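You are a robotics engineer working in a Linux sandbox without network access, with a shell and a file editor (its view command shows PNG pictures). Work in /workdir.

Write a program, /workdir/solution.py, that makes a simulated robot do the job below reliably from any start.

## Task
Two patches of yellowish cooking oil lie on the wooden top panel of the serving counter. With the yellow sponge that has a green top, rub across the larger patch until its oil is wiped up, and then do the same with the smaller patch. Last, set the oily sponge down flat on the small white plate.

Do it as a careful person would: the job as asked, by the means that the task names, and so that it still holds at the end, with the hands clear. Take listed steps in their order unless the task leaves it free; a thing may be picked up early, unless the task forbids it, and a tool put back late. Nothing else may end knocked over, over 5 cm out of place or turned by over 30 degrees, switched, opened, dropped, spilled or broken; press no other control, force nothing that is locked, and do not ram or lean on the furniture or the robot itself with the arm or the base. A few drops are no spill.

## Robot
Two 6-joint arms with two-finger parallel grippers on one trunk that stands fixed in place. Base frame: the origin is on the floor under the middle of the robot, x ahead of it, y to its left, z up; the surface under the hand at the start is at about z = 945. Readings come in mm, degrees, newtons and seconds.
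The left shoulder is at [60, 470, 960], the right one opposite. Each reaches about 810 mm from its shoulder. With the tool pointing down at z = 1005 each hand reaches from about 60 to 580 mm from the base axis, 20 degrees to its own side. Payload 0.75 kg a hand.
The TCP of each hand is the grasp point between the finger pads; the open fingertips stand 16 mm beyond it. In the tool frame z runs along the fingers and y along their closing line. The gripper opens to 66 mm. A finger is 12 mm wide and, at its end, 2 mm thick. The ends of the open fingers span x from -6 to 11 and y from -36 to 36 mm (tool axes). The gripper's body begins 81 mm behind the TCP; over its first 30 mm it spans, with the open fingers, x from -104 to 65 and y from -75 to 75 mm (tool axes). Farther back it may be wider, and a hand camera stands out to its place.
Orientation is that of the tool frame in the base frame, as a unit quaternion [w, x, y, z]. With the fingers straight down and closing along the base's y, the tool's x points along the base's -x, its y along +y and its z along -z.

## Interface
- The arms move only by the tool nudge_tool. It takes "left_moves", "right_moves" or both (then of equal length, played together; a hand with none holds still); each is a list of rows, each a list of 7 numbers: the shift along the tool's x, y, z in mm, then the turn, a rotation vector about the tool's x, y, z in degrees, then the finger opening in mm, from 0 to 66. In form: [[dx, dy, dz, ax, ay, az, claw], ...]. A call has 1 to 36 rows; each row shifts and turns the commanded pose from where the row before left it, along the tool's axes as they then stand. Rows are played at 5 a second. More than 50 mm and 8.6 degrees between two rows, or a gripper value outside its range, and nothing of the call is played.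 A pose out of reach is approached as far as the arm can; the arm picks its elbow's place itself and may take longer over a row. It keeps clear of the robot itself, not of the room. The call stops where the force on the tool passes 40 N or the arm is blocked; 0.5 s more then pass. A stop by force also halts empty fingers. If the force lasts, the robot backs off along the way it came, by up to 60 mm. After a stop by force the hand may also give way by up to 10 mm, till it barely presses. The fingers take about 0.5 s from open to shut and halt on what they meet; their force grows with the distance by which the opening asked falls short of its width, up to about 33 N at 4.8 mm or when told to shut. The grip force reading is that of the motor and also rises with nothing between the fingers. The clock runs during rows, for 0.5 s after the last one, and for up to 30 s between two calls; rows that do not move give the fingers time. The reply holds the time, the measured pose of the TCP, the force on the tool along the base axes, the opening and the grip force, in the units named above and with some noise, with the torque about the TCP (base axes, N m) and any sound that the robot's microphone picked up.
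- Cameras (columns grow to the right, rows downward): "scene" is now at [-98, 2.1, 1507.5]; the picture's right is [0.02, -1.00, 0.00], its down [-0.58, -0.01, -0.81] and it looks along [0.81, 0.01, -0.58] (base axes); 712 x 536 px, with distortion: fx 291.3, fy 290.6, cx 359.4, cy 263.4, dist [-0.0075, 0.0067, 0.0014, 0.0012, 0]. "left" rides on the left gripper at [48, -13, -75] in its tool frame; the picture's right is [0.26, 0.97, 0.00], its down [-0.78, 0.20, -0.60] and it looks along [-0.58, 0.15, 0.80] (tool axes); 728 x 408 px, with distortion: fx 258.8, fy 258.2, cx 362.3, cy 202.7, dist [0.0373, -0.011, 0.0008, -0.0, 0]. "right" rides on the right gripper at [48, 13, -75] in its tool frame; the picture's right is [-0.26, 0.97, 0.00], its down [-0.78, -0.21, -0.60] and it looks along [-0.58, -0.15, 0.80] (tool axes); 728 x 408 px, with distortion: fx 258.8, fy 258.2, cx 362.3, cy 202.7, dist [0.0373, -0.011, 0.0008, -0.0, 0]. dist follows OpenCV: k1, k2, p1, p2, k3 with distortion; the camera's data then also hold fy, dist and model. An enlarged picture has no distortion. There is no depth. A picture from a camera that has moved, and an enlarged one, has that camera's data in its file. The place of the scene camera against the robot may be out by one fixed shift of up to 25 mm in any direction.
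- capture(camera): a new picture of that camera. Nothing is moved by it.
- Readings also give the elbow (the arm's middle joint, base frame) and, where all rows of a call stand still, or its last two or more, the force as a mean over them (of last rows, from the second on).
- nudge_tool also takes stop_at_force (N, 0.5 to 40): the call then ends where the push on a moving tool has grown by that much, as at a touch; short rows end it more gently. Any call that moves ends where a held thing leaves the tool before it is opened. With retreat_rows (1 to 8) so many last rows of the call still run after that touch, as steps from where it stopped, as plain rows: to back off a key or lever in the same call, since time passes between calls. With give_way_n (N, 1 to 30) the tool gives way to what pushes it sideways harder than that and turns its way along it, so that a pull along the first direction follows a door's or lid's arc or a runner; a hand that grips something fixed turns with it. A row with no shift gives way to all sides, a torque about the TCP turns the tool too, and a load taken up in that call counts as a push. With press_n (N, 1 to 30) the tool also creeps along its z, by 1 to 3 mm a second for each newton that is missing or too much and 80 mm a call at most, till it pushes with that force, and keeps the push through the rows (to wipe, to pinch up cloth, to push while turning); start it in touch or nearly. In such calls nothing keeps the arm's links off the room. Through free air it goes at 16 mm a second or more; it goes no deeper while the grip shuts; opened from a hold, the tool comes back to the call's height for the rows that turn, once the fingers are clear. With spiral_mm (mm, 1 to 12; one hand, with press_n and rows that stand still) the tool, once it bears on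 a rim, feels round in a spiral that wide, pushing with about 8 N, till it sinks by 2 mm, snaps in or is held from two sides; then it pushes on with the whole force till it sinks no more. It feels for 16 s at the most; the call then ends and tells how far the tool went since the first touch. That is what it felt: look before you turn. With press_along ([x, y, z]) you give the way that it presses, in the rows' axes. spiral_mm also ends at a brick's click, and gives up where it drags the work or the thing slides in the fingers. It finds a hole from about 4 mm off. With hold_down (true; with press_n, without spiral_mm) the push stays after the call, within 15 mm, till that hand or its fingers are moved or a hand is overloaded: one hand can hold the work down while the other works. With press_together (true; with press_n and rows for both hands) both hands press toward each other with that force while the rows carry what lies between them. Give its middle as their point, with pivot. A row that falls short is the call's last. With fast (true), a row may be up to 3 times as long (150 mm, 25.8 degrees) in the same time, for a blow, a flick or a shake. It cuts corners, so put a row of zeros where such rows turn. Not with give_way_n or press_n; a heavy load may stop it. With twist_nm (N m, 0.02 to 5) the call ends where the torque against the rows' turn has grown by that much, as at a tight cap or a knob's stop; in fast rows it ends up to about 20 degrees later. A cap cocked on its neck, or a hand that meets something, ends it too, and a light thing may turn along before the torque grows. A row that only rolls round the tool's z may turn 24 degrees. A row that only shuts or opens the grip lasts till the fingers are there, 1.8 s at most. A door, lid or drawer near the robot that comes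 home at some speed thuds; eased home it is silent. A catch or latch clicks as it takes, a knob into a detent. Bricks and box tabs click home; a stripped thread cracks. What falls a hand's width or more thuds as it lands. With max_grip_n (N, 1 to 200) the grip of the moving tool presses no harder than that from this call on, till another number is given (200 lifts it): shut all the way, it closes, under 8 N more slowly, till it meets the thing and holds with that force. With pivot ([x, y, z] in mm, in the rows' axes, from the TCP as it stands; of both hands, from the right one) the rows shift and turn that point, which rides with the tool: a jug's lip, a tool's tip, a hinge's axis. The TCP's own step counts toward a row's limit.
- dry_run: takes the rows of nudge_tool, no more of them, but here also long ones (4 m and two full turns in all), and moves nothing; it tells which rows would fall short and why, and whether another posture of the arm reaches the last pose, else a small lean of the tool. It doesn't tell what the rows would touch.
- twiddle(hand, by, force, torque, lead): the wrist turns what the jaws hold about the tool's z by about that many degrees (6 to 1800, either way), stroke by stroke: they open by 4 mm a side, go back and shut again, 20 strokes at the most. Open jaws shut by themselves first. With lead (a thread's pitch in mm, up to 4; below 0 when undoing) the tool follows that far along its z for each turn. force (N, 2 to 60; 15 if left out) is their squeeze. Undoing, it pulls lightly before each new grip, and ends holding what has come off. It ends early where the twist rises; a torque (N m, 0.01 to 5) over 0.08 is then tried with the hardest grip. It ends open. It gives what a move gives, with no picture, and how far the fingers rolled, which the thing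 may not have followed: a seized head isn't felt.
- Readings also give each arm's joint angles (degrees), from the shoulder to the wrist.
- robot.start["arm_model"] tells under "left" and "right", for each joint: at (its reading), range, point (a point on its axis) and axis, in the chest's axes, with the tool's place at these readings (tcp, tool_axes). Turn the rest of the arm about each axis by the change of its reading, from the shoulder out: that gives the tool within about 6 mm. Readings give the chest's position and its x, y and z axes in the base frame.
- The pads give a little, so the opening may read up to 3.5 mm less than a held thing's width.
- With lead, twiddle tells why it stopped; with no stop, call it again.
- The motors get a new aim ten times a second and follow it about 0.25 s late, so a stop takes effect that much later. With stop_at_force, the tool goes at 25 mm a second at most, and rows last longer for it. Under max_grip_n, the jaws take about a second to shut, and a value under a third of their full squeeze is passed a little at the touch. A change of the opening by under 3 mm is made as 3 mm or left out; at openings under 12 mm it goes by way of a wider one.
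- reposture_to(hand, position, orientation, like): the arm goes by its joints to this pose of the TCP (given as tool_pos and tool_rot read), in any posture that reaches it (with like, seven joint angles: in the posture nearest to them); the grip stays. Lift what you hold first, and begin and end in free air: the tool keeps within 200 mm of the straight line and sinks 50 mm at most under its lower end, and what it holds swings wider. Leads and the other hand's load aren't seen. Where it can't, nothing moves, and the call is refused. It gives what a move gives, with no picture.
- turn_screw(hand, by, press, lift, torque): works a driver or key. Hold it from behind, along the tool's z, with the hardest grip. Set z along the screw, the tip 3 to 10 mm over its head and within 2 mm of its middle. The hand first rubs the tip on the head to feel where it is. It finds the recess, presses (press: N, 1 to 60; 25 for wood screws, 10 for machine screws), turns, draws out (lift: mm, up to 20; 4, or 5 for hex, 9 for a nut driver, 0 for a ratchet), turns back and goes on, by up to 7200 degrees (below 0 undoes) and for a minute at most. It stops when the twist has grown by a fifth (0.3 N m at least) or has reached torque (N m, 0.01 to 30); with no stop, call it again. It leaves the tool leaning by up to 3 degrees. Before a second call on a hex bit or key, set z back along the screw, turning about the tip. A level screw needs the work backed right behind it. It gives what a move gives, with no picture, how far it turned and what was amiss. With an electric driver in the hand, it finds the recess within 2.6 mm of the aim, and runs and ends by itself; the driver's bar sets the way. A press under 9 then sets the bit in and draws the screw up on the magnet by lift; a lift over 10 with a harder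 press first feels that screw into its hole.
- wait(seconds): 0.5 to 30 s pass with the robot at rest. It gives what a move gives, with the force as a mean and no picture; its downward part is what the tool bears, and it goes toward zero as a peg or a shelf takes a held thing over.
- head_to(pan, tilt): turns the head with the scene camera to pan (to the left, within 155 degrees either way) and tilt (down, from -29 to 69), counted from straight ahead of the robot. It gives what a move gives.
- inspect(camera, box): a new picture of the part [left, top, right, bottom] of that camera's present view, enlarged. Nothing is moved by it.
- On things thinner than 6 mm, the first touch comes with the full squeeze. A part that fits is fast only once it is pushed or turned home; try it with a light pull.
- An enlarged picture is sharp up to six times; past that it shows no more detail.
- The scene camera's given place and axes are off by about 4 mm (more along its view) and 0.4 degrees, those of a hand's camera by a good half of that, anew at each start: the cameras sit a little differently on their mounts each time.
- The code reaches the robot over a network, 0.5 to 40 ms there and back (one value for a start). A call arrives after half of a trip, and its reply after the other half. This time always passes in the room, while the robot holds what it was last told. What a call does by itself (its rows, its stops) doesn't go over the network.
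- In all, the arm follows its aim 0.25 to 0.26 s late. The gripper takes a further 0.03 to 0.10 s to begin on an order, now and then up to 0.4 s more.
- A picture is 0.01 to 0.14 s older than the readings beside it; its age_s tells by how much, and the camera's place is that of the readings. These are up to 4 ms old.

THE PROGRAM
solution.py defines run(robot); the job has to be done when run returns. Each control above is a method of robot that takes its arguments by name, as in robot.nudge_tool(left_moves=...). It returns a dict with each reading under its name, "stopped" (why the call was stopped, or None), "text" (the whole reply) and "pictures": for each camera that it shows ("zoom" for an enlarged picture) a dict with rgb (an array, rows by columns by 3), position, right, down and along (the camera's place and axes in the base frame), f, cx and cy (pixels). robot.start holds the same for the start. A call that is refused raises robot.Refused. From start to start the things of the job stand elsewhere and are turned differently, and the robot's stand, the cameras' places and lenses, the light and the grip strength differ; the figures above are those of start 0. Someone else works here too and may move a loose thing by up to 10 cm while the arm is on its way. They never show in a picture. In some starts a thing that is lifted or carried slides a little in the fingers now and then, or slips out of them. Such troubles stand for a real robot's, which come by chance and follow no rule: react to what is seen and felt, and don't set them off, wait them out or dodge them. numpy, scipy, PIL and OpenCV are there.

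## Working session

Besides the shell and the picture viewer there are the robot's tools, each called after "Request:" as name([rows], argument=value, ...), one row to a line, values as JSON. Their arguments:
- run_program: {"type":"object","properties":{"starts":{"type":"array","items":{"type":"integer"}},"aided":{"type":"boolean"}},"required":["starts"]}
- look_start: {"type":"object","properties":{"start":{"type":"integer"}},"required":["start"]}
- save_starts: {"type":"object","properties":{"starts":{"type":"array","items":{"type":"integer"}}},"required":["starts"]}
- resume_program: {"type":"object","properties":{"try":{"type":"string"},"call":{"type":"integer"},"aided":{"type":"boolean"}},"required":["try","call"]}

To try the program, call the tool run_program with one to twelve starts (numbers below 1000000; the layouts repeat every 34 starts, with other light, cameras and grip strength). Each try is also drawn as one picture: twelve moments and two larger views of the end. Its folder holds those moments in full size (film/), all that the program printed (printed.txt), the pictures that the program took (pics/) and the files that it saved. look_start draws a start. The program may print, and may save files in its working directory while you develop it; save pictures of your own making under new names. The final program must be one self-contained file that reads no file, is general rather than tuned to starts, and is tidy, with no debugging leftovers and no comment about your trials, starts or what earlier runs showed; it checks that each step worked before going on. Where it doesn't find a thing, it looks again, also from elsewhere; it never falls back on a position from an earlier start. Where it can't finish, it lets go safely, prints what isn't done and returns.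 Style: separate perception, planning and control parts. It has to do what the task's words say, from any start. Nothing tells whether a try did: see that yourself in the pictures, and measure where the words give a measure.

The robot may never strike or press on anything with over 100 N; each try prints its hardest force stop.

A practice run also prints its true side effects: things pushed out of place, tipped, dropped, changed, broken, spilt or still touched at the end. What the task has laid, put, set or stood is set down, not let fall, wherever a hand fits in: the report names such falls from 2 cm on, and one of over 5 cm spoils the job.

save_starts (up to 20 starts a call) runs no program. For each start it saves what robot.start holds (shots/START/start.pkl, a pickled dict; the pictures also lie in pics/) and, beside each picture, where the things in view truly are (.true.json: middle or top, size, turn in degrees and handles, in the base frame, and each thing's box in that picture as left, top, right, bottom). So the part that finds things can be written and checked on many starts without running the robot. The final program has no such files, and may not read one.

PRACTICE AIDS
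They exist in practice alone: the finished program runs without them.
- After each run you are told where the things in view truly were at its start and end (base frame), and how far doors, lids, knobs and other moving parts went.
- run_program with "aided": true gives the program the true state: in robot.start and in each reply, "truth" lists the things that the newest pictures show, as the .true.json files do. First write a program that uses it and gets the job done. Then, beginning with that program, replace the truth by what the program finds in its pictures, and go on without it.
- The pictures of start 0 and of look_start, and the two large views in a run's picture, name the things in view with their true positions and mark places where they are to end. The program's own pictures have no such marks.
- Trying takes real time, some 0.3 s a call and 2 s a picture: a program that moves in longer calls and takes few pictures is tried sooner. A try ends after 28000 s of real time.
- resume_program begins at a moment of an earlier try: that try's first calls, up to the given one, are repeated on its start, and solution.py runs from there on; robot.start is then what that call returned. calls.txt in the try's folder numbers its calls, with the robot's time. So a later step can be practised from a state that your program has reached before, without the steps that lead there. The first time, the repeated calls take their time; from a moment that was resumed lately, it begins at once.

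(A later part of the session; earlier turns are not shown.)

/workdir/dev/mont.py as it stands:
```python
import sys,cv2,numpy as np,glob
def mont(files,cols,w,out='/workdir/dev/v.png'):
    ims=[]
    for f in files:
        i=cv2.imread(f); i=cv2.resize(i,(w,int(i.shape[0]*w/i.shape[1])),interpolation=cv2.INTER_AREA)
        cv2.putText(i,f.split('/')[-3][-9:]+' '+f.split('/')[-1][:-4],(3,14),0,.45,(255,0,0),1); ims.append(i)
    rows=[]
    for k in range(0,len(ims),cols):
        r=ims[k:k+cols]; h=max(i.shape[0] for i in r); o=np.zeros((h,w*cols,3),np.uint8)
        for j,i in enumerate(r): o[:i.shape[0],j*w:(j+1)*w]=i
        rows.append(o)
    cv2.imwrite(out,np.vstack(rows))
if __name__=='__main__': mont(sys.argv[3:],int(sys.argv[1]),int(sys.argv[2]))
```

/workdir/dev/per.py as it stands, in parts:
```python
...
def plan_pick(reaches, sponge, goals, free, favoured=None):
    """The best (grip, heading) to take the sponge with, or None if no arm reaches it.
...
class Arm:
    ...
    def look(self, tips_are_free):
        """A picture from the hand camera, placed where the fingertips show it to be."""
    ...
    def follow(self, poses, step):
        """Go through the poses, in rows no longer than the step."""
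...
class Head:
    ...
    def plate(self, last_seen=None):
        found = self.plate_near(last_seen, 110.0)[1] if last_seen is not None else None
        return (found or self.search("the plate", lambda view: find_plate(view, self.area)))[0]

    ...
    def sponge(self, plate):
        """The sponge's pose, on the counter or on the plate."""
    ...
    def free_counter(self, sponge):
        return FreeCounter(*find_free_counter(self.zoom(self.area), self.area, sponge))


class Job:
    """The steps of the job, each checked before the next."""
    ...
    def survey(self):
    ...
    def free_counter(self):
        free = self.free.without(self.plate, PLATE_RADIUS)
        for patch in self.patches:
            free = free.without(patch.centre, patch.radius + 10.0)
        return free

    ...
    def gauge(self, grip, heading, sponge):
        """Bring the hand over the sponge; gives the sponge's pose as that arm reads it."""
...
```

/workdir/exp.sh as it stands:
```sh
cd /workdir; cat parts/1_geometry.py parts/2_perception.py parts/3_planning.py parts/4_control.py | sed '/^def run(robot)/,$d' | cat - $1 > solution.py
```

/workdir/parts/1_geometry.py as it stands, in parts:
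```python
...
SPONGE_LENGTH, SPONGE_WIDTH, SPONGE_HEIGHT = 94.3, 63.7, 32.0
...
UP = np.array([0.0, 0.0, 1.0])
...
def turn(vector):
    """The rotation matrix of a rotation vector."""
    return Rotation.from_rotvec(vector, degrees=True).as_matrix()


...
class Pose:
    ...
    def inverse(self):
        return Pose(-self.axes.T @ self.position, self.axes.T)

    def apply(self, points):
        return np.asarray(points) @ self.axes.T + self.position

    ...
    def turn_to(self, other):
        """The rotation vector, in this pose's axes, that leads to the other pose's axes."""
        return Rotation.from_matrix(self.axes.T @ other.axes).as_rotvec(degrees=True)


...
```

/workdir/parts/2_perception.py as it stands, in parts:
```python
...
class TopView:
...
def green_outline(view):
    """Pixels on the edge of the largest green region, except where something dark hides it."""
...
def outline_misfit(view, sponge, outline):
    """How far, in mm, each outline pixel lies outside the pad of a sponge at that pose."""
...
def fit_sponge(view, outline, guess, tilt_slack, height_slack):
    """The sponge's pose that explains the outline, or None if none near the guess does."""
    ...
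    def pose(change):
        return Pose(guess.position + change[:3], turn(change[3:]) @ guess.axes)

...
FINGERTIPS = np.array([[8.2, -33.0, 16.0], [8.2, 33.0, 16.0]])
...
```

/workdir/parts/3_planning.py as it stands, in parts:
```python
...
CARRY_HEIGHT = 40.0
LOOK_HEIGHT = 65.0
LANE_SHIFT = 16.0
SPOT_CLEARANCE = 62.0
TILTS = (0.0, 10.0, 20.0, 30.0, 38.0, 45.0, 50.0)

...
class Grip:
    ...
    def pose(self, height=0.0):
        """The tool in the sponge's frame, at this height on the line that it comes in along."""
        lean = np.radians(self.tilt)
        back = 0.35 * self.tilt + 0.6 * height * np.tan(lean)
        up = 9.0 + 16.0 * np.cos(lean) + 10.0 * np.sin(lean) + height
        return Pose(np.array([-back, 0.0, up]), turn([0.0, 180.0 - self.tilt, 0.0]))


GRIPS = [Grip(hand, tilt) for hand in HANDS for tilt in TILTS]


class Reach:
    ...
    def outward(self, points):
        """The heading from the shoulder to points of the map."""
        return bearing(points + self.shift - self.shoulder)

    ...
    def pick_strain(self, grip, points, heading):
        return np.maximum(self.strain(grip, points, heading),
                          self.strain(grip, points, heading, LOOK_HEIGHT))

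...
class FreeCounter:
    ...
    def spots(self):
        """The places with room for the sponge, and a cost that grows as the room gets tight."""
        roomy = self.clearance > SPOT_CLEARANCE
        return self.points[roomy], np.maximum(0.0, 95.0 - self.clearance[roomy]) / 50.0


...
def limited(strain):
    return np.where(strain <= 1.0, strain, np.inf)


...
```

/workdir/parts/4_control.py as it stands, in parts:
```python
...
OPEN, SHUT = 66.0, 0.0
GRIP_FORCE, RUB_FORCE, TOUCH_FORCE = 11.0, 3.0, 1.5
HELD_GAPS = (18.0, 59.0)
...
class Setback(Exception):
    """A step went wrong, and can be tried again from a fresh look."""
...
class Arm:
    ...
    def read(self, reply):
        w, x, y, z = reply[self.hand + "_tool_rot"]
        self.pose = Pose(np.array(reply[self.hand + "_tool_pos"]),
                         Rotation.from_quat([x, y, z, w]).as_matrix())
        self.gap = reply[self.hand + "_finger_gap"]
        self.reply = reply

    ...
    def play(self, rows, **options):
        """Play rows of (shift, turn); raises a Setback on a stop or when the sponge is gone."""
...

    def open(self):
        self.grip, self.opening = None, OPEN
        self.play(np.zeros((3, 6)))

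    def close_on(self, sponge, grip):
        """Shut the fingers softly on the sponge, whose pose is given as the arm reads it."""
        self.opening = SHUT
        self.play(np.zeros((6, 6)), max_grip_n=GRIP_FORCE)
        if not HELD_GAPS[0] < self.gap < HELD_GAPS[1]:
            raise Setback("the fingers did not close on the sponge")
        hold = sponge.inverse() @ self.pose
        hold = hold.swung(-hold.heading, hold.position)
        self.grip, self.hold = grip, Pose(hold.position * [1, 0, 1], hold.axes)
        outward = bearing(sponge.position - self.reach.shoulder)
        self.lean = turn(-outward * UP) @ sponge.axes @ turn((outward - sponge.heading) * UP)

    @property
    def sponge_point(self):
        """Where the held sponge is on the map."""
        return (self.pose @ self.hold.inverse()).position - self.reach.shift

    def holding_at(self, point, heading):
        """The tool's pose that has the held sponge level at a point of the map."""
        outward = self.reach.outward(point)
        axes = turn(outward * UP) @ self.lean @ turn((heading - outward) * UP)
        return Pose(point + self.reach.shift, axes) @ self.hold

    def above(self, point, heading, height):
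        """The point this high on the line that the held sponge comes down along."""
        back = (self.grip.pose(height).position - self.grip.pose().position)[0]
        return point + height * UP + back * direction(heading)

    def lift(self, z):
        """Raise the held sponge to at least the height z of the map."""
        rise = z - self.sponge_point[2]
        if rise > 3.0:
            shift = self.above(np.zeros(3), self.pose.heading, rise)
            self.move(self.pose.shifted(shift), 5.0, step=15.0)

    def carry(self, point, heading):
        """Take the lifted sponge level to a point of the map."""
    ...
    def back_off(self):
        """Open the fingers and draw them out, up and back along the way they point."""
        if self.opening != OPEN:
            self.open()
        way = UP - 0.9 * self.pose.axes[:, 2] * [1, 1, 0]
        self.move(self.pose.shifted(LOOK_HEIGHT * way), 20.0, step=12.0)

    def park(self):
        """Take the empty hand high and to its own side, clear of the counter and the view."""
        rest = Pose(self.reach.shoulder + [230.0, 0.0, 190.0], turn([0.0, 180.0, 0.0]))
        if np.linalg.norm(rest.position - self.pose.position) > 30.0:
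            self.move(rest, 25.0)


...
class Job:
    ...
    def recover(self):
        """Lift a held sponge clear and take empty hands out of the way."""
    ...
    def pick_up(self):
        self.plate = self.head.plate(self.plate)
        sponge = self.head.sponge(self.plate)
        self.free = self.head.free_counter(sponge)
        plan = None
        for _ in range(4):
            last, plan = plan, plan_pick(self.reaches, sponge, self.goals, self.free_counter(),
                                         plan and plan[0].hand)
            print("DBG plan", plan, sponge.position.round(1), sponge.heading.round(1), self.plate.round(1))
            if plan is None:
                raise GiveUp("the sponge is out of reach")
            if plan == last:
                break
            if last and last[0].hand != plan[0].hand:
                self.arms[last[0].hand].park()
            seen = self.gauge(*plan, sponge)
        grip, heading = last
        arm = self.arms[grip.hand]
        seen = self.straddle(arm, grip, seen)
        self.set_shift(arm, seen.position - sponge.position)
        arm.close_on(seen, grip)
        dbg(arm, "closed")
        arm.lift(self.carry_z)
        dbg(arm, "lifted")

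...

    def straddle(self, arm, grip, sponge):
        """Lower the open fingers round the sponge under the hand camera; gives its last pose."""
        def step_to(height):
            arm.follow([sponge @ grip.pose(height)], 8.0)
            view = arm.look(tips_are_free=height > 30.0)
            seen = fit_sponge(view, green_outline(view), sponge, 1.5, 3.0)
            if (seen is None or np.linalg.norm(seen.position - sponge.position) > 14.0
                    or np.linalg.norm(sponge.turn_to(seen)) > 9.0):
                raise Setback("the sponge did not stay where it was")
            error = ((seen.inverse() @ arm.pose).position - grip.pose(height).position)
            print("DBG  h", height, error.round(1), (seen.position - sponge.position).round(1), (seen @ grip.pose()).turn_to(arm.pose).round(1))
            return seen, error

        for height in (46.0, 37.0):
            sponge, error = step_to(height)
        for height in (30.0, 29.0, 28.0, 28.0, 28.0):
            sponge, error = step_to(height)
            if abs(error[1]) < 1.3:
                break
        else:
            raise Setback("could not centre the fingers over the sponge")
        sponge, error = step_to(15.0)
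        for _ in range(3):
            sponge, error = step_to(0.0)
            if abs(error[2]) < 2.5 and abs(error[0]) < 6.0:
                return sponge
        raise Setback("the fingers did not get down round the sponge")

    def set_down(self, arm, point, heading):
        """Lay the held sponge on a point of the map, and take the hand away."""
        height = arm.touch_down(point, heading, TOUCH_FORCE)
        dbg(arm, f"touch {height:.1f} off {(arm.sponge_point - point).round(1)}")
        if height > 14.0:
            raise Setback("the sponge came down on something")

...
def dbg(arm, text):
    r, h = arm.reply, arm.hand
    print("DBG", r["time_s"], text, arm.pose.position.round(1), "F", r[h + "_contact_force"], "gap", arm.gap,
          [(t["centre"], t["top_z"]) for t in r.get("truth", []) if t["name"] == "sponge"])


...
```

```bash
cd /workdir && cat > dev/e2.py <<'E'
def rolled(grip,h,roll,aside):
    p=grip.pose(h); pivot=np.array([0,-np.sign(roll)*33.,9+h]); R=turn([roll,0,0])
    return Pose(pivot+R@(p.position-pivot)+[0,aside,0],R@p.axes)
def run(robot):
    np.set_printoptions(precision=1,suppress=True,linewidth=200)
    job=Job(robot); job.survey()
    job.plate=job.head.plate(); sponge=job.head.sponge(job.plate); job.free=job.head.free_counter(sponge)
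    grip,heading=plan_pick(job.reaches,sponge,job.goals,job.free_counter()); print(grip,sponge.position)
    arm=job.arms[grip.hand]; seen=job.gauge(grip,heading,sponge)
    def step(t,free=False):
        nonlocal seen
        arm.follow([seen@t],8.)
        v=arm.look(free); o=green_outline(v); s=fit_sponge(v,o,seen,1.5,3.)
        if s is None: return 'none'
        d=np.r_[seen.axes.T@(s.position-seen.position),seen.turn_to(s)]
        seen=s; rel=s.inverse()@arm.pose
        tips=rel.apply(FINGERTIPS)
        return f'y {tips[:,1]} z {tips[:,2]} dy {d[1]:.1f} roll {d[3]:.1f} yaw {d[5]:.1f} m {np.abs(outline_misfit(v,s,o)).max():.1f}'
    def tru():
        r=robot.wait(seconds=.5)
        t=[t for t in r['truth'] if t['name']=='sponge']
        return t and (t[0]['centre'],t[0]['top_z'])
    for s in (1,-1,1,-1):
        step(rolled(grip,40,14*s,-4*s),True); step(rolled(grip,31,14*s,-4*s),True)
        print(s,'A',step(rolled(grip,14,14*s,-4*s)))
        print('  B',step(rolled(grip,14,14*s,2*s)))
        print('  C',step(rolled(grip,14,.01*s,3*s)),tru())
        step(grip.pose(46),True)
E
sh exp.sh dev/e2.py
```

```text
(no output)
```

Request:
run_program(starts=[2,12,10,7], aided=true)

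```text
start 2: the program ran to its end; ended at 51 s after 67 calls; force stops 0; side effects: sponge was laid on the spill, not wiped over it; picture: runs/010_start2/film.png
truly, at the start (base frame, mm): sponge middle [395.0, 138.0, 961.0]; small tea plate middle [565.0, 62.0, 955.0], turned 119.0 degrees; nail brush middle [550.0, -350.0, 962.0], turned -90.0 degrees
truly, at the end (base frame, mm): sponge middle [390.0, 168.0, 961.0]; small tea plate middle [565.0, 62.0, 955.0], turned 119.0 degrees; nail brush middle [550.0, -350.0, 962.0], turned -90.0 degrees
DBG level 930.5466502084186 [(array([388., -32., 931.]), np.float64(3236.0)), (array([ 396., -171.,  931.]), np.float64(1572.0))]
Grip(hand='left', tilt=38.0) [410.5 147.3 930.6]
DBG gauge [-16.6  -8.6  15.8] [-3.3 -0.5  1.1] 1
1 A y [-37.6  26. ] z [38.2 55.7] dy 0.1 roll -0.0 yaw -0.1 m 0.5
  B y [-34.4  29.6] z [20. 36.] dy 1.1 roll -0.2 yaw 0.2 m 0.5
  C y [-32.4  31. ] z [ 7.2 25.6] dy 0.1 roll -15.9 yaw -0.1 m 4.3 ([400.0, 139.0, 967.0], 991.0)
-1 A y [-27.9  36.4] z [51.2 36.4] dy 0.1 roll 0.0 yaw -0.0 m 0.5
  B y [-32.7  31.6] z [44.1 29.2] dy -1.1 roll 0.0 yaw 0.2 m 0.7
  C y [-33.5  32.4] z [14.  12.3] dy -0.8 roll -0.1 yaw 2.2 m 0.6 ([400.0, 135.0, 961.0], 977.0)
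1 A y [-39.1  25. ] z [28.  43.9] dy 1.1 roll -0.0 yaw 0.1 m 0.5
  B y [-34.2  29.8] z [18.7 34.9] dy 0.7 roll -0.1 yaw 0.1 m 0.6
  C y [-31.9  33.4] z [16.6 25.6] dy -0.8 roll -7.8 yaw -0.0 m 4.4 ([403.0, 136.0, 964.0], 984.0)
-1 A y [-28.5  35.6] z [43.9 28.1] dy 0.2 roll 0.0 yaw -0.0 m 0.7
  B y [-32.1  31.9] z [38.1 22.1] dy 0.2 roll -0.0 yaw 0.1 m 0.4
  C y [-34.1  31.8] z [26.2 23.7] dy -1.3 roll 2.1 yaw 1.3 m 0.7 ([390.0, 168.0, 962.0], 979.0)

start 12: the program ran to its end; ended at 49 s after 67 calls; force stops 0; side effects: sponge is still touched; sponge doesn't lie flat; sponge was laid on the spill, not wiped over it; picture: runs/010_start12/film.png
truly, at the start (base frame, mm): sponge middle [336.0, 260.0, 961.0]; small tea plate middle [578.0, 186.0, 955.0], turned 110.0 degrees; nail brush middle [500.0, -200.0, 962.0], turned -90.0 degrees
truly, at the end (base frame, mm): sponge middle [294.0, 431.0, 1193.0]; small tea plate middle [578.0, 186.0, 955.0], turned 110.0 degrees; nail brush middle [500.0, -200.0, 962.0], turned -90.0 degrees
DBG level 947.912111363711 [(array([313., 103., 948.]), np.float64(3188.0)), (array([322., -35., 948.]), np.float64(1592.0))]
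Grip(hand='left', tilt=20.0) [327.9 254.2 947.9]
DBG gauge [ 8.6  2.6 -0. ] [-0.2 -0.5 -0. ] 2
1 A y [-36.9  27.1] z [23.6 39.6] dy -0.3 roll 0.1 yaw -0.1 m 0.9
  B y [-31.9  32.1] z [18.9 35.4] dy 0.5 roll -0.1 yaw -0.3 m 1.1
  C y [-32.4  33.5] z [19.  20.5] dy 2.9 roll -0.9 yaw 0.0 m 0.4 ([337.0, 262.0, 962.0], 978.0)
-1 A y [-32.7  32.5] z [26.5 18.4] dy 4.6 roll -7.0 yaw 5.7 m 0.6
  B y [-32.7  32.5] z [26.4 18.3] dy 1.6 roll -7.0 yaw 6.6 m 0.7
  C y [-32.7  32.5] z [26.6 18.3] dy 5.3 roll 6.5 yaw 7.2 m 0.6 ([333.0, 310.0, 1044.0], 1086.0)
1 A y [-32.3  32. ] z [27.  41.9] dy -6.6 roll 1.0 yaw -1.1 m 0.8
  B y [-32.3  31.9] z [27.1 42.6] dy 0.2 roll 0.3 yaw -0.8 m 0.8
  C y [-32.5  33.3] z [27.1 31.4] dy 2.2 roll -3.4 yaw 2.3 m 0.8 ([346.0, 338.0, 1097.0], 1132.0)
-1 A y [-32.7  32.5] z [27. 19.] dy 3.5 roll -7.1 yaw 6.2 m 1.3
  B y [-32.7  32.5] z [27.  18.9] dy -1.6 roll -7.1 yaw 6.3 m 1.3
  C y [-32.6  32.5] z [27.3 18.7] dy 5.4 roll 7.0 yaw 6.2 m 1.5 ([313.0, 415.0, 1170.0], 1215.0)

start 10: the program ran to its end; ended at 44 s after 66 calls; force stops 0; side effects: sponge is still touched; sponge doesn't lie flat; sponge was laid on the spill, not wiped over it; picture: runs/010_start10/film.png
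truly, at the start (base frame, mm): sponge middle [394.0, -26.0, 961.0]; small tea plate middle [571.0, -264.0, 955.0], turned -73.0 degrees; nail brush middle [500.0, -500.0, 962.0], turned -90.0 degrees
truly, at the end (base frame, mm): sponge middle [407.0, -56.0, 1015.0]; small tea plate middle [571.0, -264.0, 955.0], turned -73.0 degrees
DBG level 948.5498695455599 [(array([ 310., -192.,  949.]), np.float64(3060.0)), (array([ 317., -332.,  949.]), np.float64(1408.0))]
Grip(hand='right', tilt=10.0) [382.1 -26.2 949. ]
DBG gauge [20.  -6.8 -5.2] [-3.3 -1.3 -1. ] 2
1 A y [-37.3  26.6] z [23.5 39.7] dy 0.6 roll -0.1 yaw 0.2 m 0.4
  B y [-34.3  29.6] z [29.2 45.9] dy 0.1 roll 0.1 yaw -0.0 m 0.5
  C y [-31.1  34.9] z [31.6 33.2] dy 0.2 roll -0.4 yaw -1.1 m 0.7 ([394.0, -26.0, 961.0], 977.0)
-1 A y [-32.8  33. ] z [37.7 32.6] dy 2.1 roll -0.1 yaw 0.2 m 0.5
  B y [-35.1  30.6] z [45.5 39.3] dy 1.0 roll 1.9 yaw -0.3 m 0.6
  C y [-32.7  33.2] z [7.6 6.3] dy -4.0 roll -1.7 yaw 2.2 m 0.6 ([395.0, -28.0, 962.0], 978.0)
1 A y [-36.5  27.5] z [24.  40.1] dy -0.4 roll 0.1 yaw -0.2 m 1.4
  B y [-34.5  29.5] z [26.7 43. ] dy 0.1 roll 0.0 yaw 0.0 m 0.6
  C y [-30.3  35.6] z [31.8 34. ] dy 0.2 roll -0.4 yaw -0.9 m 0.7 ([401.0, -52.0, 961.0], 977.0)
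-1 A y [-28.6  37. ] z [54.8 47. ] dy -2.4 roll -0.6 yaw -0.0 m 0.5
  B y [-31.3  33.9] z [47.  36.6] dy -0.7 roll -0.5 yaw 0.1 m 0.5
  C y [-32.8  32.7] z [5.2 1.5] dy -2.3 roll 1.4 yaw 6.5 m 0.6 ([403.0, -59.0, 966.0], 987.0)

start 7: the program ran to its end; ended at 55 s after 67 calls; force stops 0; side effects: sponge was laid on the spill, not wiped over it; picture: runs/010_start7/film.png
truly, at the start (base frame, mm): sponge middle [479.0, 190.0, 961.0]; small tea plate middle [604.0, 16.0, 955.0], turned 16.0 degrees; nail brush middle [550.0, -350.0, 962.0], turned -90.0 degrees
truly, at the end (base frame, mm): sponge middle [463.0, 160.0, 961.0]; small tea plate middle [604.0, 16.0, 955.0], turned 16.0 degrees; nail brush middle [550.0, -350.0, 962.0], turned -90.0 degrees
DBG level 929.4154117681659 [(array([385., -45., 929.]), np.float64(3224.0)), (array([ 394., -184.,  929.]), np.float64(1540.0))]
Grip(hand='left', tilt=45.0) [489.7 187.8 932.1]
DBG gauge [-3.1 -5.5 25.9] [ 3.8 -4.9 -4.3] 2
1 A y [-38.3  25.8] z [27.1 42.7] dy -0.4 roll 0.2 yaw -0.1 m 0.8
  B y [-33.9  30.2] z [18.3 34. ] dy -0.6 roll 0.3 yaw -0.3 m 0.7
  C y [-32.6  30.9] z [ 8.4 26.4] dy -0.9 roll -14.7 yaw -0.4 m 2.3 ([478.0, 194.0, 967.0], 989.0)
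-1 A y [-24.4  39.4] z [46.4 29.6] dy -1.9 roll 0.0 yaw -0.3 m 0.4
  B y [-28.5  35.8] z [35.  19.8] dy -1.6 roll -0.1 yaw -0.1 m 1.0
  C y [-30.4  32.7] z [25.5  6.3] dy -0.7 roll 16.4 yaw -1.2 m 3.6 ([471.0, 184.0, 968.0], 994.0)
1 A y [-29.7  33.9] z [37.9 55.4] dy -4.3 roll -0.9 yaw -0.3 m 1.5
  B y [-31.  34.] z [24.7 36.1] dy -1.6 roll 3.8 yaw 0.3 m 1.3
  C y [-31.1  34.9] z [25.8 26.4] dy 0.1 roll -0.5 yaw 0.1 m 2.8 ([480.0, 158.0, 962.0], 978.0)
-1 A y [-20.2  43.8] z [41.7 26. ] dy -2.3 roll -0.1 yaw -0.6 m 1.1
  B y [-31.2  32.5] z [32.1 14.5] dy -1.9 roll 1.0 yaw 0.4 m 1.2
  C y [-33.6  29.6] z [20.7  1.7] dy -0.5 roll 15.9 yaw -0.5 m 2.2 ([470.0, 150.0, 967.0], 993.0)
```

```bash
cd /workdir && python3 dev/mont.py 2 700 runs/007_start2/pics/{009,097,138,139}_zoom.png
```

```text
(no output)
```

View /workdir/dev/v.png

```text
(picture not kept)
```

```bash
cd /workdir && python3 - <<'E'
p='parts/4_control.py'; s=open(p).read()

# camera-guided moves
a=s.index("    def open(self):"); b=s.index("    def close_on(")
s=s[:a]+'''    def open(self):
        self.grip, self.opening = None, OPEN
        self.play(np.zeros((3, 6)))

    def track(self, sponge, tips_are_free=False, slacks=(1.5, 3.0)):
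        """Find the sponge near its last pose; gives its pose and how deep it is dented."""
        view = self.look(tips_are_free)
        outline = green_outline(view)
        seen = fit_sponge(view, outline, sponge, *slacks)
        if seen is None:
            raise Setback("the hand camera doesn't see the sponge where it should be")
        return seen, np.percentile(np.abs(outline_misfit(view, seen, outline)), 98)

    def step_by(self, sponge, shift, axes=None):
        """Shift the tool along the sponge's length, across it and up; turn it to given axes."""
        position = self.pose.position + turn(sponge.heading * UP) @ shift
        self.follow([Pose(position, self.pose.axes if axes is None else axes)], 8.0)

    def step_to(self, sponge, grip, height):
        """Go to the grip's pose at this height on the sponge."""
        wanted = grip.pose(height)
        self.step_by(sponge, wanted.position - (sponge.inverse() @ self.pose).position,
                     sponge.axes @ wanted.axes)

    def edge_along(self, sponge, grip, rise):
        """Centre the open fingers on the sponge and, if they are centred, rise or sink a little."""
        aside, _ = grip.offset(sponge, self.pose)
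        if abs(aside) > CENTRED:
            self.step_by(sponge, [0.0, -aside - 0.6 * np.sign(aside), 0.0])
        else:
            self.step_by(sponge, grip.pose(rise).position - grip.pose().position - [0, aside, 0])

    def straddle(self, sponge, grip):
        """Lower the open fingers round the sponge, which only just fits; gives its last pose."""
        for _ in range(4):
            for height in (46.0, 37.0, 30.0):
                self.step_to(sponge, grip, height)
                sponge, _ = self.track(sponge, tips_are_free=height > 35.0)
                print("DBG  h", height, np.round(grip.offset(sponge, self.pose), 1), (sponge @ grip.pose()).turn_to(self.pose).round(1))
            inside = self.enter(sponge, grip)
            if inside is not None:
                break
            self.step_by(sponge, 16.0 * UP)
        else:
            raise Setback("a finger keeps catching on the sponge")
        for _ in range(6):
            aside, height = grip.offset(inside, self.pose)
            if height < 2.0:
                return inside
            drop = grip.pose(max(height - 10.0, 0.0)).position - grip.pose(height).position
            self.step_by(inside, drop - [0.0, aside, 0.0])
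            inside, dent = self.track(inside)
            print("DBG  d", np.round(grip.offset(inside, self.pose), 1), sponge.turn_to(inside).round(1), dent.round(1))
            if abs(sponge.turn_to(inside)[0]) > 5.0:
                break
        raise Setback("the fingers did not get down round the sponge")

    def enter(self, sponge, grip):
        """Ease the fingertips past the sponge's top; gives its pose, or None if one catches."""
        seen = sponge
        for _ in range(20):
            _, height = grip.offset(seen, self.pose)
            self.edge_along(seen, grip, -3.0 if height < 30.0 else -5.0)
            seen, dent = self.track(seen)
            aside, height = grip.offset(seen, self.pose)
            print("DBG  e", np.round((aside, height), 1), sponge.turn_to(seen).round(1), dent.round(1))
            if height < TOP_HEIGHT and (dent > 2.2 or abs(sponge.turn_to(seen)[0]) > 1.3):
                return None
            if height < TOP_HEIGHT - 5.0 and abs(aside) < 2 * CENTRED:
                return seen
        return None

    def release(self):
        """Open the fingers and ease them up off the sponge, which must not come along."""
        grip, sponge = self.grip, self.pose @ self.hold.inverse()
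        self.open()
        sponge, _ = self.track(sponge, slacks=(5.0, 8.0))
        resting, tool_z = sponge, self.pose.position[2]
        for _ in range(40):
            aside, height = grip.offset(sponge, self.pose)
            risen = sponge.position[2] - resting.position[2]
            print("DBG  r", np.round((aside, height, risen), 1), resting.turn_to(sponge).round(1), (sponge @ grip.pose()).turn_to(self.pose).round(1))
            if height > TOP_HEIGHT + 4.0:
                return
            if risen > 4.0:
                self.step_by(sponge, (tool_z - 3.0 - self.pose.position[2]) * UP)
            else:
                self.edge_along(sponge, grip, 6.0)
            sponge, _ = self.track(sponge, slacks=(3.0, 5.0))
        raise Setback("the sponge sticks between the open fingers")

'''+s[b:]
a=s.index("    def straddle(self, arm, grip, sponge):"); b=s.index("    def set_down(")
s=s[:a]+s[b:]
s=s.replace("seen = self.straddle(arm, grip, seen)","seen = arm.straddle(seen, grip)")
s=s.replace("GRIP_FORCE, RUB_FORCE, TOUCH_FORCE = 11.0, 3.0, 1.5","GRIP_FORCE, RUB_FORCE, TOUCH_FORCE = 11.0, 4.0, 3.0\nCENTRED = 0.8")
open(p,'w').write(s)

p='parts/3_planning.py'; s=open(p).read()
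s=s.replace('''        up = 9.0 + 16.0''','''        up = TIP_CLEARANCE + 16.0''')
s=s.replace("LOOK_HEIGHT = 65.0\n","LOOK_HEIGHT = 65.0\nTIP_CLEARANCE = 9.0\nTOP_HEIGHT = SPONGE_HEIGHT - TIP_CLEARANCE\n")
s=s.replace('''turn([0.0, 180.0 - self.tilt, 0.0]))
''','''turn([0.0, 180.0 - self.tilt, 0.0]))

    def offset(self, sponge, tool):
        """How far the tool stands to the side of this grip on the sponge, and above it."""
        return ((sponge.inverse() @ tool).position - self.pose().position)[1:]
''')
open(p,'w').write(s)
E
cat > dev/e3.py <<'E'
def run(robot):
    np.set_printoptions(precision=1,suppress=True,linewidth=200)
    job=Job(robot); job.survey()
    for k in range(4):
        try:
            job.pick_up(); arm=job.holder
            pts,_=job.free_counter().spots(); hd=arm.reach.outward(pts)
            cost=np.abs(np.linalg.norm(pts-arm.sponge_point,axis=1)-100)/100+limited(arm.reach.pick_strain(arm.grip,pts,hd))
            p,h=pts[cost.argmin()],hd[cost.argmin()]
            arm.carry(arm.above(p,h,CARRY_HEIGHT),h); job.set_down(arm,p,h)
            arm.release(); dbg(arm,'released'); arm.back_off(); dbg(arm,'off'); arm.park()
        except Setback as e:
            print('SETBACK',e); job.recover()
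    print('\n'*3+'.'*1500)
E
sh exp.sh dev/e3.py
```

```text
(no output)
```

Request:
run_program(starts=[2,12,10,7], aided=true)

```text
start 2: the program ran to its end; ended at 199 s after 255 calls; force stops 0; side effects: sponge was laid on the spill, not wiped over it; picture: runs/011_start2/film.png
truly, at the start (base frame, mm): sponge middle [395.0, 138.0, 961.0]; small tea plate middle [565.0, 62.0, 955.0], turned 119.0 degrees; nail brush middle [550.0, -350.0, 962.0], turned -90.0 degrees
truly, at the end (base frame, mm): sponge middle [344.0, 335.0, 961.0]; small tea plate middle [565.0, 62.0, 955.0], turned 119.0 degrees; nail brush middle [550.0, -350.0, 962.0], turned -90.0 degrees
9 -0.1]
DBG  r [-0.5  5.5  0.1] [0.1 0.2 0. ] [-0.1  1.2 -0. ]
DBG  r [ 0.  10.5  0.4] [ 0.2  0.2 -0. ] [-0.   1.5 -0.2]
DBG  r [ 0.4 14.5  0.3] [ 0.2  0.2 -0. ] [ 0.   1.7 -0.2]
DBG  r [ 0.7 20.3  0.3] [ 0.2  0.3 -0.2] [-0.   1.6 -0.4]
DBG  r [-0.5 23.1  2.2] [-3.2  0.4  0.7] [-3.4  1.5  0.5]
DBG  r [-3.  26.5  5.7] [-10.2   0.3   1.9] [-10.4   1.6   1.6]
DBG  r [1.  6.7 0.3] [0.5 0.1 0.2] [ 0.2 -0.2  0.1]
DBG  r [-0.3  6.5  0.1] [0.  0.1 0.1] [-0.2 -0.2  0.1]
DBG  r [-0.4  7.2  0.1] [0.1 0.1 0.1] [-0.2  0.4  0.1]
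DBG  r [-0.5 10.2  0.4] [0.1 0.1 0.1] [-0.2  0.8  0.1]
DBG  r [-0.4 13.9  0.2] [0.1 0.2 0.1] [-0.1  1.1  0.1]
DBG  r [-0.  18.5  0.2] [0.1 0.3 0.1] [-0.1  1.2  0. ]
DBG  r [ 0.4 23.8  0.5] [0.1 0.4 0.1] [-0.1  1.3  0. ]
DBG  r [ 0.5 29.1  0.5] [0.  0.4 0.2] [-0.1  1.4 -0. ]
DBG 194.9 released [341.4 339.6 999.7] F [1.3, 0.1, -8.6] gap 66.0 [([344.0, 335.0, 961.0], 977.0)]
DBG 196.9 off [ 344.9  337.6 1065.5] F [-0.2, -1.0, -8.7] gap 66.0 [([344.0, 335.0, 961.0], 977.0)]



............................................................................................................................................................................................................................................................................................................................................................................................................................................................................................................................................................................................................................................................................................................................................................................................................................................................................................................................................................................................................................................................................................................................................................................................................................................................................................................................................................................................................................................................................................................................................................

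start 12: the program ran to its end; ended at 198 s after 249 calls; force stops 0; side effects: sponge was laid on the spill, not wiped over it; picture: runs/011_start12/film.png
truly, at the start (base frame, mm): sponge middle [336.0, 260.0, 961.0]; small tea plate middle [578.0, 186.0, 955.0], turned 110.0 degrees; nail brush middle [500.0, -200.0, 962.0], turned -90.0 degrees
truly, at the end (base frame, mm): sponge middle [424.0, 8.0, 961.0]; small tea plate middle [578.0, 186.0, 955.0], turned 110.0 degrees; nail brush middle [500.0, -200.0, 962.0], turned -90.0 degrees
uch 0.1 off [ 2.8 -4.7  0.1] [415.   12.8 972.7] F [1.4, -2.1, 8.5] gap 33.0 [([423.0, 8.0, 961.0], 978.0)]
DBG  r [ 0.3 -1.6  0. ] [0. 0. 0.] [-0.3 -0.9 -0.7]
DBG  r [ 0.2 -3.6 -0.1] [-0.1 -0.  -0.2] [-0.5 -0.4 -0.8]
DBG  r [ 0.2 -5.3 -0.3] [-0.1 -0.1 -0.1] [-0.4  0.7 -0.7]
DBG  r [ 0.  -6.6 -0.2] [-0.1  0.  -0. ] [-0.4  1.4 -0.7]
DBG  r [-0.2 -7.7  0. ] [-0.3  0.2 -0.2] [-0.6  2.  -0.8]
DBG  r [-0.1 -1.1 -0.2] [ 0.  -0.1  0.1] [-0.2  2.1 -0.6]
DBG  r [-0.3  5.   0.2] [-0.1 -0.  -0. ] [-0.3  2.1 -0.7]
DBG  r [-0.3 10.4  0.5] [-0.   0.   0.1] [-0.3  2.1 -0.7]
DBG  r [-0.4 15.   0.2] [-0.1  0.1  0. ] [-0.3  2.2 -0.7]
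DBG  r [-0.3 20.9  0.6] [0.  0.1 0.1] [-0.2  2.2 -0.7]
DBG  r [-0.  26.1  0.4] [-0.   0.1  0. ] [-0.3  2.2 -0.7]
DBG  r [ 0.2 33.   0.6] [-0.   0.1  0.1] [-0.3  2.2 -0.7]
DBG 192.5 released [ 399.5   33.8 1008.1] F [-1.9, 0.9, -10.8] gap 65.9 [([424.0, 8.0, 961.0], 977.0)]
DBG 194.5 off [ 383.4   57.3 1074.2] F [-1.6, 0.7, -10.1] gap 65.9 [([424.0, 8.0, 961.0], 977.0)]



............................................................................................................................................................................................................................................................................................................................................................................................................................................................................................................................................................................................................................................................................................................................................................................................................................................................................................................................................................................................................................................................................................................................................................................................................................................................................................................................................................................................................................................................................................................................................................

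start 10: the program ran to its end; ended at 185 s after 242 calls; force stops 0; side effects: sponge was laid on the spill, not wiped over it; picture: runs/011_start10/film.png
truly, at the start (base frame, mm): sponge middle [394.0, -26.0, 961.0]; small tea plate middle [571.0, -264.0, 955.0], turned -73.0 degrees; nail brush middle [500.0, -500.0, 962.0], turned -90.0 degrees
truly, at the end (base frame, mm): sponge middle [458.0, -385.0, 961.0]; small tea plate middle [571.0, -264.0, 955.0], turned -73.0 degrees; nail brush middle [500.0, -500.0, 962.0], turned -90.0 degrees
 -385.0, 962.0], 978.0)]
DBG 170.8 press [ 457.4 -386.4  969.2] F [3.3, 0.7, 8.6] gap 31.9 [([458.0, -385.0, 961.0], 978.0)]
DBG 170.8 touch 1.4 off [ 1.  -2.   1.4] [ 457.4 -386.4  969.2] F [3.3, 0.7, 8.6] gap 31.9 [([458.0, -385.0, 961.0], 978.0)]
DBG  r [ 0.4 -2.2  0. ] [0. 0. 0.] [ 1.1 -0.5  0.5]
DBG  r [ 0.4 -2.7 -0. ] [-0.1  0.   0. ] [1.1 0.2 0.5]
DBG  r [ 0.2 -1.2 -0.1] [-0.  0. -0.] [1.2 0.9 0.3]
DBG  r [0.1 1.8 0.1] [-0.1  0.1 -0.1] [1.2 1.2 0.2]
DBG  r [ 0.1  4.3 -0.1] [-0.1  0.1  0.1] [1.2 1.7 0.4]
DBG  r [ 0.   8.8 -0. ] [-0.1  0.1  0. ] [1.3 1.8 0.4]
DBG  r [ 0.  14.5  0. ] [-0.1  0.2 -0.1] [1.2 1.7 0.2]
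DBG  r [-0.  20.3 -0.1] [-0.1  0.2 -0.1] [1.2 1.7 0.2]
DBG  r [-1.  26.6 -0. ] [-0.1  0.3 -0.1] [1.2 1.6 0.1]
DBG  r [-0.5 27.7 -0.1] [-0.2  0.3 -0.2] [1.1 1.6 0.1]
DBG 181.1 released [ 449.9 -389.2  997.8] F [2.8, -0.3, -7.6] gap 66.0 [([458.0, -385.0, 961.0], 977.0)]
DBG 183.0 off [ 442.1 -385.6 1061.5] F [0.0, -0.9, -9.2] gap 66.0 [([458.0, -385.0, 961.0], 977.0)]



............................................................................................................................................................................................................................................................................................................................................................................................................................................................................................................................................................................................................................................................................................................................................................................................................................................................................................................................................................................................................................................................................................................................................................................................................................................................................................................................................................................................................................................................................................................................................................

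start 7: the program ran to its end; ended at 247 s after 325 calls; force stops 0; side effects: sponge was laid on the spill, not wiped over it; picture: runs/011_start7/film.png
truly, at the start (base frame, mm): sponge middle [479.0, 190.0, 961.0]; small tea plate middle [604.0, 16.0, 955.0], turned 16.0 degrees; nail brush middle [550.0, -350.0, 962.0], turned -90.0 degrees
truly, at the end (base frame, mm): sponge middle [652.0, 231.0, 961.0]; small tea plate middle [604.0, 16.0, 955.0], turned 16.0 degrees; nail brush middle [550.0, -350.0, 962.0], turned -90.0 degrees
35.3 [([652.0, 230.0, 962.0], 978.0)]
DBG 229.5 touch 0.6 off [ 4.  -3.5  0.6] [638.3 222.3 971.5] F [2.3, -2.0, 7.3] gap 35.3 [([652.0, 230.0, 962.0], 978.0)]
DBG  r [ 0.5 -6.6  0. ] [0. 0. 0.] [ 0.9 -0.4  1.2]
DBG  r [-0.1 -8.8  0. ] [-0.7  0.3 -1.2] [-0.4 -0.3  0.3]
DBG  r [ 0.  -8.8  0.2] [-0.7  0.3 -2.1] [-1.1  0.2 -0.8]
DBG  r [-0.2 -8.7  0.4] [-1.   0.6 -2.7] [-1.8  0.6 -0.8]
DBG  r [-0.2 -7.   0. ] [-0.5  0.6 -3.7] [-2.1  1.2 -1.4]
DBG  r [-0.6 -0.1  0.2] [-0.4  0.5 -4.1] [-2.2  1.1 -1.7]
DBG  r [-0.2  6.3  0.1] [-0.2  0.1 -3.9] [-1.9  1.5 -1.7]
DBG  r [-0.2 13.   0.1] [-0.3  0.2 -3.9] [-2.   1.4 -1.6]
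DBG  r [ 0.1 18.5  0.3] [-0.3  0.3 -3.8] [-1.9  1.3 -1.5]
DBG  r [ 0.1 25.2  0.4] [-0.3  0.4 -3.7] [-1.8  1.3 -1.5]
DBG  r [ 0.7 31.3  0.4] [-0.3  0.4 -3.7] [-1.9  1.1 -1.4]
DBG 241.1 released [ 613.6  236.8 1004.7] F [17.5, -9.6, 0.8] gap 65.9 [([652.0, 231.0, 961.0], 977.0)]
DBG 243.2 off [ 579.6  245.8 1067.7] F [10.7, -4.4, -1.9] gap 65.9 [([652.0, 231.0, 961.0], 977.0)]



............................................................................................................................................................................................................................................................................................................................................................................................................................................................................................................................................................................................................................................................................................................................................................................................................................................................................................................................................................................................................................................................................................................................................................................................................................................................................................................................................................................................................................................................................................................................................................
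```

```bash
cd /workdir && cat > dev/s1.py <<'E'
import sys,re,glob
for f in sorted(glob.glob(f'/workdir/runs/{sys.argv[1]}_start*/printed.txt')):
    print(f.split('/')[-2]); line=''
    for l in open(f):
        m=re.match(r'DBG  (\w) (.*)',l)
        if m:
            n=[float(x) for x in re.findall(r'-?\d+\.\d*',m[2])]
            if m[1]=='h': line+=f' h({n[1]:.1f},{n[2]:.0f})' if n[0]==30 else ''
            elif m[1] in 'ed': line+=f' {m[1]}({n[0]:.1f},{n[1]:.0f}'+(f',roll{n[2]:.1f}' if abs(n[2])>.7 else '')+(f',dent{n[5]:.1f}' if n[5]>1.3 else '')+')'
            else: line+=f' r({n[0]:.1f},{n[1]:.0f}'+(f',up{n[2]:.0f},roll{n[3]:.0f}' if n[2]>1.5 else '')+')'
        elif any(k in l for k in('SETB','plan','closed','released','trying')):
            if line: print('   ',line); line=''
            if 'SETB' in l or 'trying' in l: print(l.strip())
E
python3 dev/s1.py 011
```

```text
011_start10
     h(1.1,33) e(0.0,30) e(-0.1,28) e(0.3,26) e(0.1,24) e(-0.1,21) e(0.2,20) e(-0.0,15) d(-0.4,6) d(0.4,0)
     r(0.5,-4) r(0.4,-5) r(0.4,-6) r(0.4,-6) r(-0.3,-5) r(-0.3,1) r(-0.3,7) r(-0.3,14) r(-0.3,19) r(-0.3,25) r(-0.2,32)
     h(0.1,30) e(0.1,26) e(0.1,23) e(0.1,20) e(0.1,16) d(0.0,6) d(-0.0,1)
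     r(0.1,-2) r(0.0,-3) r(-0.1,-3) r(-0.1,-1) r(-0.1,2) r(0.1,7) r(0.3,14) r(0.7,20) r(0.4,25) r(0.4,32)
     h(0.6,30) e(0.5,26) e(-0.2,23) e(-0.3,20) e(-0.3,17) d(-0.5,7) d(-0.5,0)
     r(0.1,-3) r(0.1,-3) r(0.1,-3) r(0.1,0) r(0.1,4) r(0.1,9) r(-0.0,14) r(-0.1,20) r(-0.2,26) r(-0.7,33)
     h(1.5,31) e(-0.4,30) e(-0.4,26) e(-0.3,22) e(-0.5,19) e(-0.8,16) d(1.0,6) d(0.9,0)
     r(0.4,-2) r(0.4,-3) r(0.2,-1) r(0.1,2) r(0.1,4) r(0.0,9) r(0.0,14) r(-0.0,20) r(-1.0,27) r(-0.5,28)
011_start12
     h(0.6,35) e(-0.6,30) e(0.3,28) e(-0.2,24) e(-0.2,21) e(-0.0,18) d(0.3,8) d(0.3,-1)
     r(-0.1,-0) r(-0.3,-2) r(0.2,-4) r(0.2,-1) r(0.2,3) r(0.1,9) r(0.1,16) r(-0.5,22) r(-0.7,28)
     h(-0.5,30) e(-0.4,26) e(0.5,24) e(0.5,21) e(0.6,18) d(0.5,9) d(0.2,-1)
     r(-0.2,1) r(0.2,-1) r(0.2,-3) r(0.5,-3) r(0.1,2) r(-0.0,6) r(-0.1,12) r(-0.2,17) r(-0.4,23) r(-0.4,30)
     h(1.3,30) e(0.1,29) e(-0.6,27) e(-0.6,24) e(-0.5,22) e(-0.3,19) e(0.2,15) d(0.4,6) d(0.4,-1)
     r(0.5,-2) r(0.4,-4) r(0.6,-6) r(0.3,-8) r(0.4,-7) r(0.2,-3) r(0.1,4) r(-0.1,9) r(-0.3,14) r(-0.5,19) r(-0.7,25) r(-0.7,31)
     h(0.4,28) e(0.6,26) e(0.7,22) e(0.7,20) e(0.9,18) d(0.0,7) d(-0.0,-0)
     r(0.3,-2) r(0.2,-4) r(0.2,-5) r(0.0,-7) r(-0.2,-8) r(-0.1,-1) r(-0.3,5) r(-0.3,10) r(-0.4,15) r(-0.3,21) r(-0.0,26) r(0.2,33)
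011_start2
     h(0.1,29) e(-0.2,27) e(0.1,23) e(0.3,21) e(0.2,18) e(-0.0,14) d(0.4,4) d(-0.0,-0)
     r(0.1,-2) r(-0.3,-4) r(-0.2,-7) r(-0.4,-2) r(-0.8,1) r(-0.1,2) r(-0.1,9) r(-0.0,14) r(0.4,21) r(0.4,26) r(0.6,31)
     h(0.5,31) e(0.4,27) e(0.3,25) e(0.3,21) e(0.3,19) e(-0.1,14) d(-0.2,6) d(-0.2,0)
     r(0.6,-3) r(0.5,-4) r(0.4,-3) r(-0.2,0) r(-0.3,4) r(-0.4,6) r(-0.3,12) r(-0.4,18) r(-0.3,23) r(-0.1,30)
     h(0.6,30) e(0.6,26) e(0.7,24) e(0.7,21) e(0.8,18) d(-0.7,8) d(-0.5,-0)
     r(-0.3,-2) r(-0.1,-3) r(-0.1,-0) r(-0.1,3) r(-0.3,6) r(-0.2,12) r(-0.3,17) r(-0.1,24) r(1.0,29)
     h(0.2,29) e(0.2,26) e(0.2,25) e(0.1,21) e(-1.0,18) e(-0.2,18) d(-0.2,9) d(-0.1,-0)
     r(-0.5,-4) r(-0.6,-3) r(-0.6,1) r(-0.5,6) r(0.0,10) r(0.4,14) r(0.7,20) r(-0.5,23,up2,roll-3) r(-3.0,26,up6,roll-10) r(1.0,7) r(-0.3,6) r(-0.4,7) r(-0.5,10) r(-0.4,14) r(-0.0,18) r(0.4,24) r(0.5,29)
011_start7
     h(-0.9,28) e(0.0,28) e(1.4,26) e(1.4,24) e(1.1,23) e(-0.5,23) e(-1.0,20) e(-1.5,20) e(-0.7,20) e(0.1,18) e(0.2,18) e(-0.7,15) d(0.3,5) d(0.7,0)
     r(-0.9,1) r(-0.6,0) r(-0.8,-4) r(-0.7,-5) r(-1.4,-8) r(-1.0,-7) r(-1.2,-7) r(-1.1,-7) r(-1.4,-7) r(-1.1,-7) r(-1.2,-7) r(-1.3,-7) r(-1.4,-7) r(-1.3,-7) r(-1.4,-7) r(-1.6,-6) r(-1.4,-6) r(-1.8,-6,up2,roll-3) r(-1.5,-6,up2,roll-3) r(-2.4,-6,up2,roll-3) r(7.0,-6,up2,roll-2) r(-1.1,-2) r(-1.2,-2) r(-0.8,-1) r(-0.8,-1) r(-0.9,-2) r(-1.1,-2) r(-1.0,-2) r(-1.1,-2) r(-1.1,-2) r(-1.2,-2) r(-1.3,-2) r(-0.9,-2) r(-1.3,-2) r(-1.1,-2) r(-0.2,-2,up2,roll-1) r(-1.0,-2) r(-0.4,-2,up2,roll-1) r(0.1,11) r(-0.4,18)
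SETBACK the sponge sticks between the open fingers
     h(0.7,30) e(0.1,25) e(-1.0,23) e(-1.0,23) e(-0.5,23) e(-0.3,20) e(0.1,18) e(0.5,16) d(0.4,4) d(0.4,1)
     r(0.1,-0) r(-0.1,-6) r(0.0,-9) r(0.3,-7) r(0.3,-1) r(0.3,6) r(0.3,12) r(0.3,18) r(-0.7,24) r(-1.1,30)
     h(-0.1,32) e(-0.3,26) e(-0.6,24) e(-0.2,23) e(-0.2,20) e(-0.3,15) d(-0.3,5) d(-0.4,-2)
     r(-0.6,-7) r(-0.7,-9) r(-0.2,-9) r(0.2,-8) r(-0.0,-8) r(-0.2,-2) r(-0.4,4) r(-0.3,10) r(-0.2,16) r(-0.1,22) r(-0.1,27)
     h(-0.5,33) e(-0.5,27) e(-0.4,24) e(0.4,20) e(0.8,16) d(0.3,8) d(-0.0,-2)
     r(0.5,-7) r(-0.1,-9) r(0.0,-9) r(-0.2,-9) r(-0.2,-7) r(-0.6,-0) r(-0.2,6) r(-0.2,13) r(0.1,18) r(0.1,25) r(0.7,31)
```

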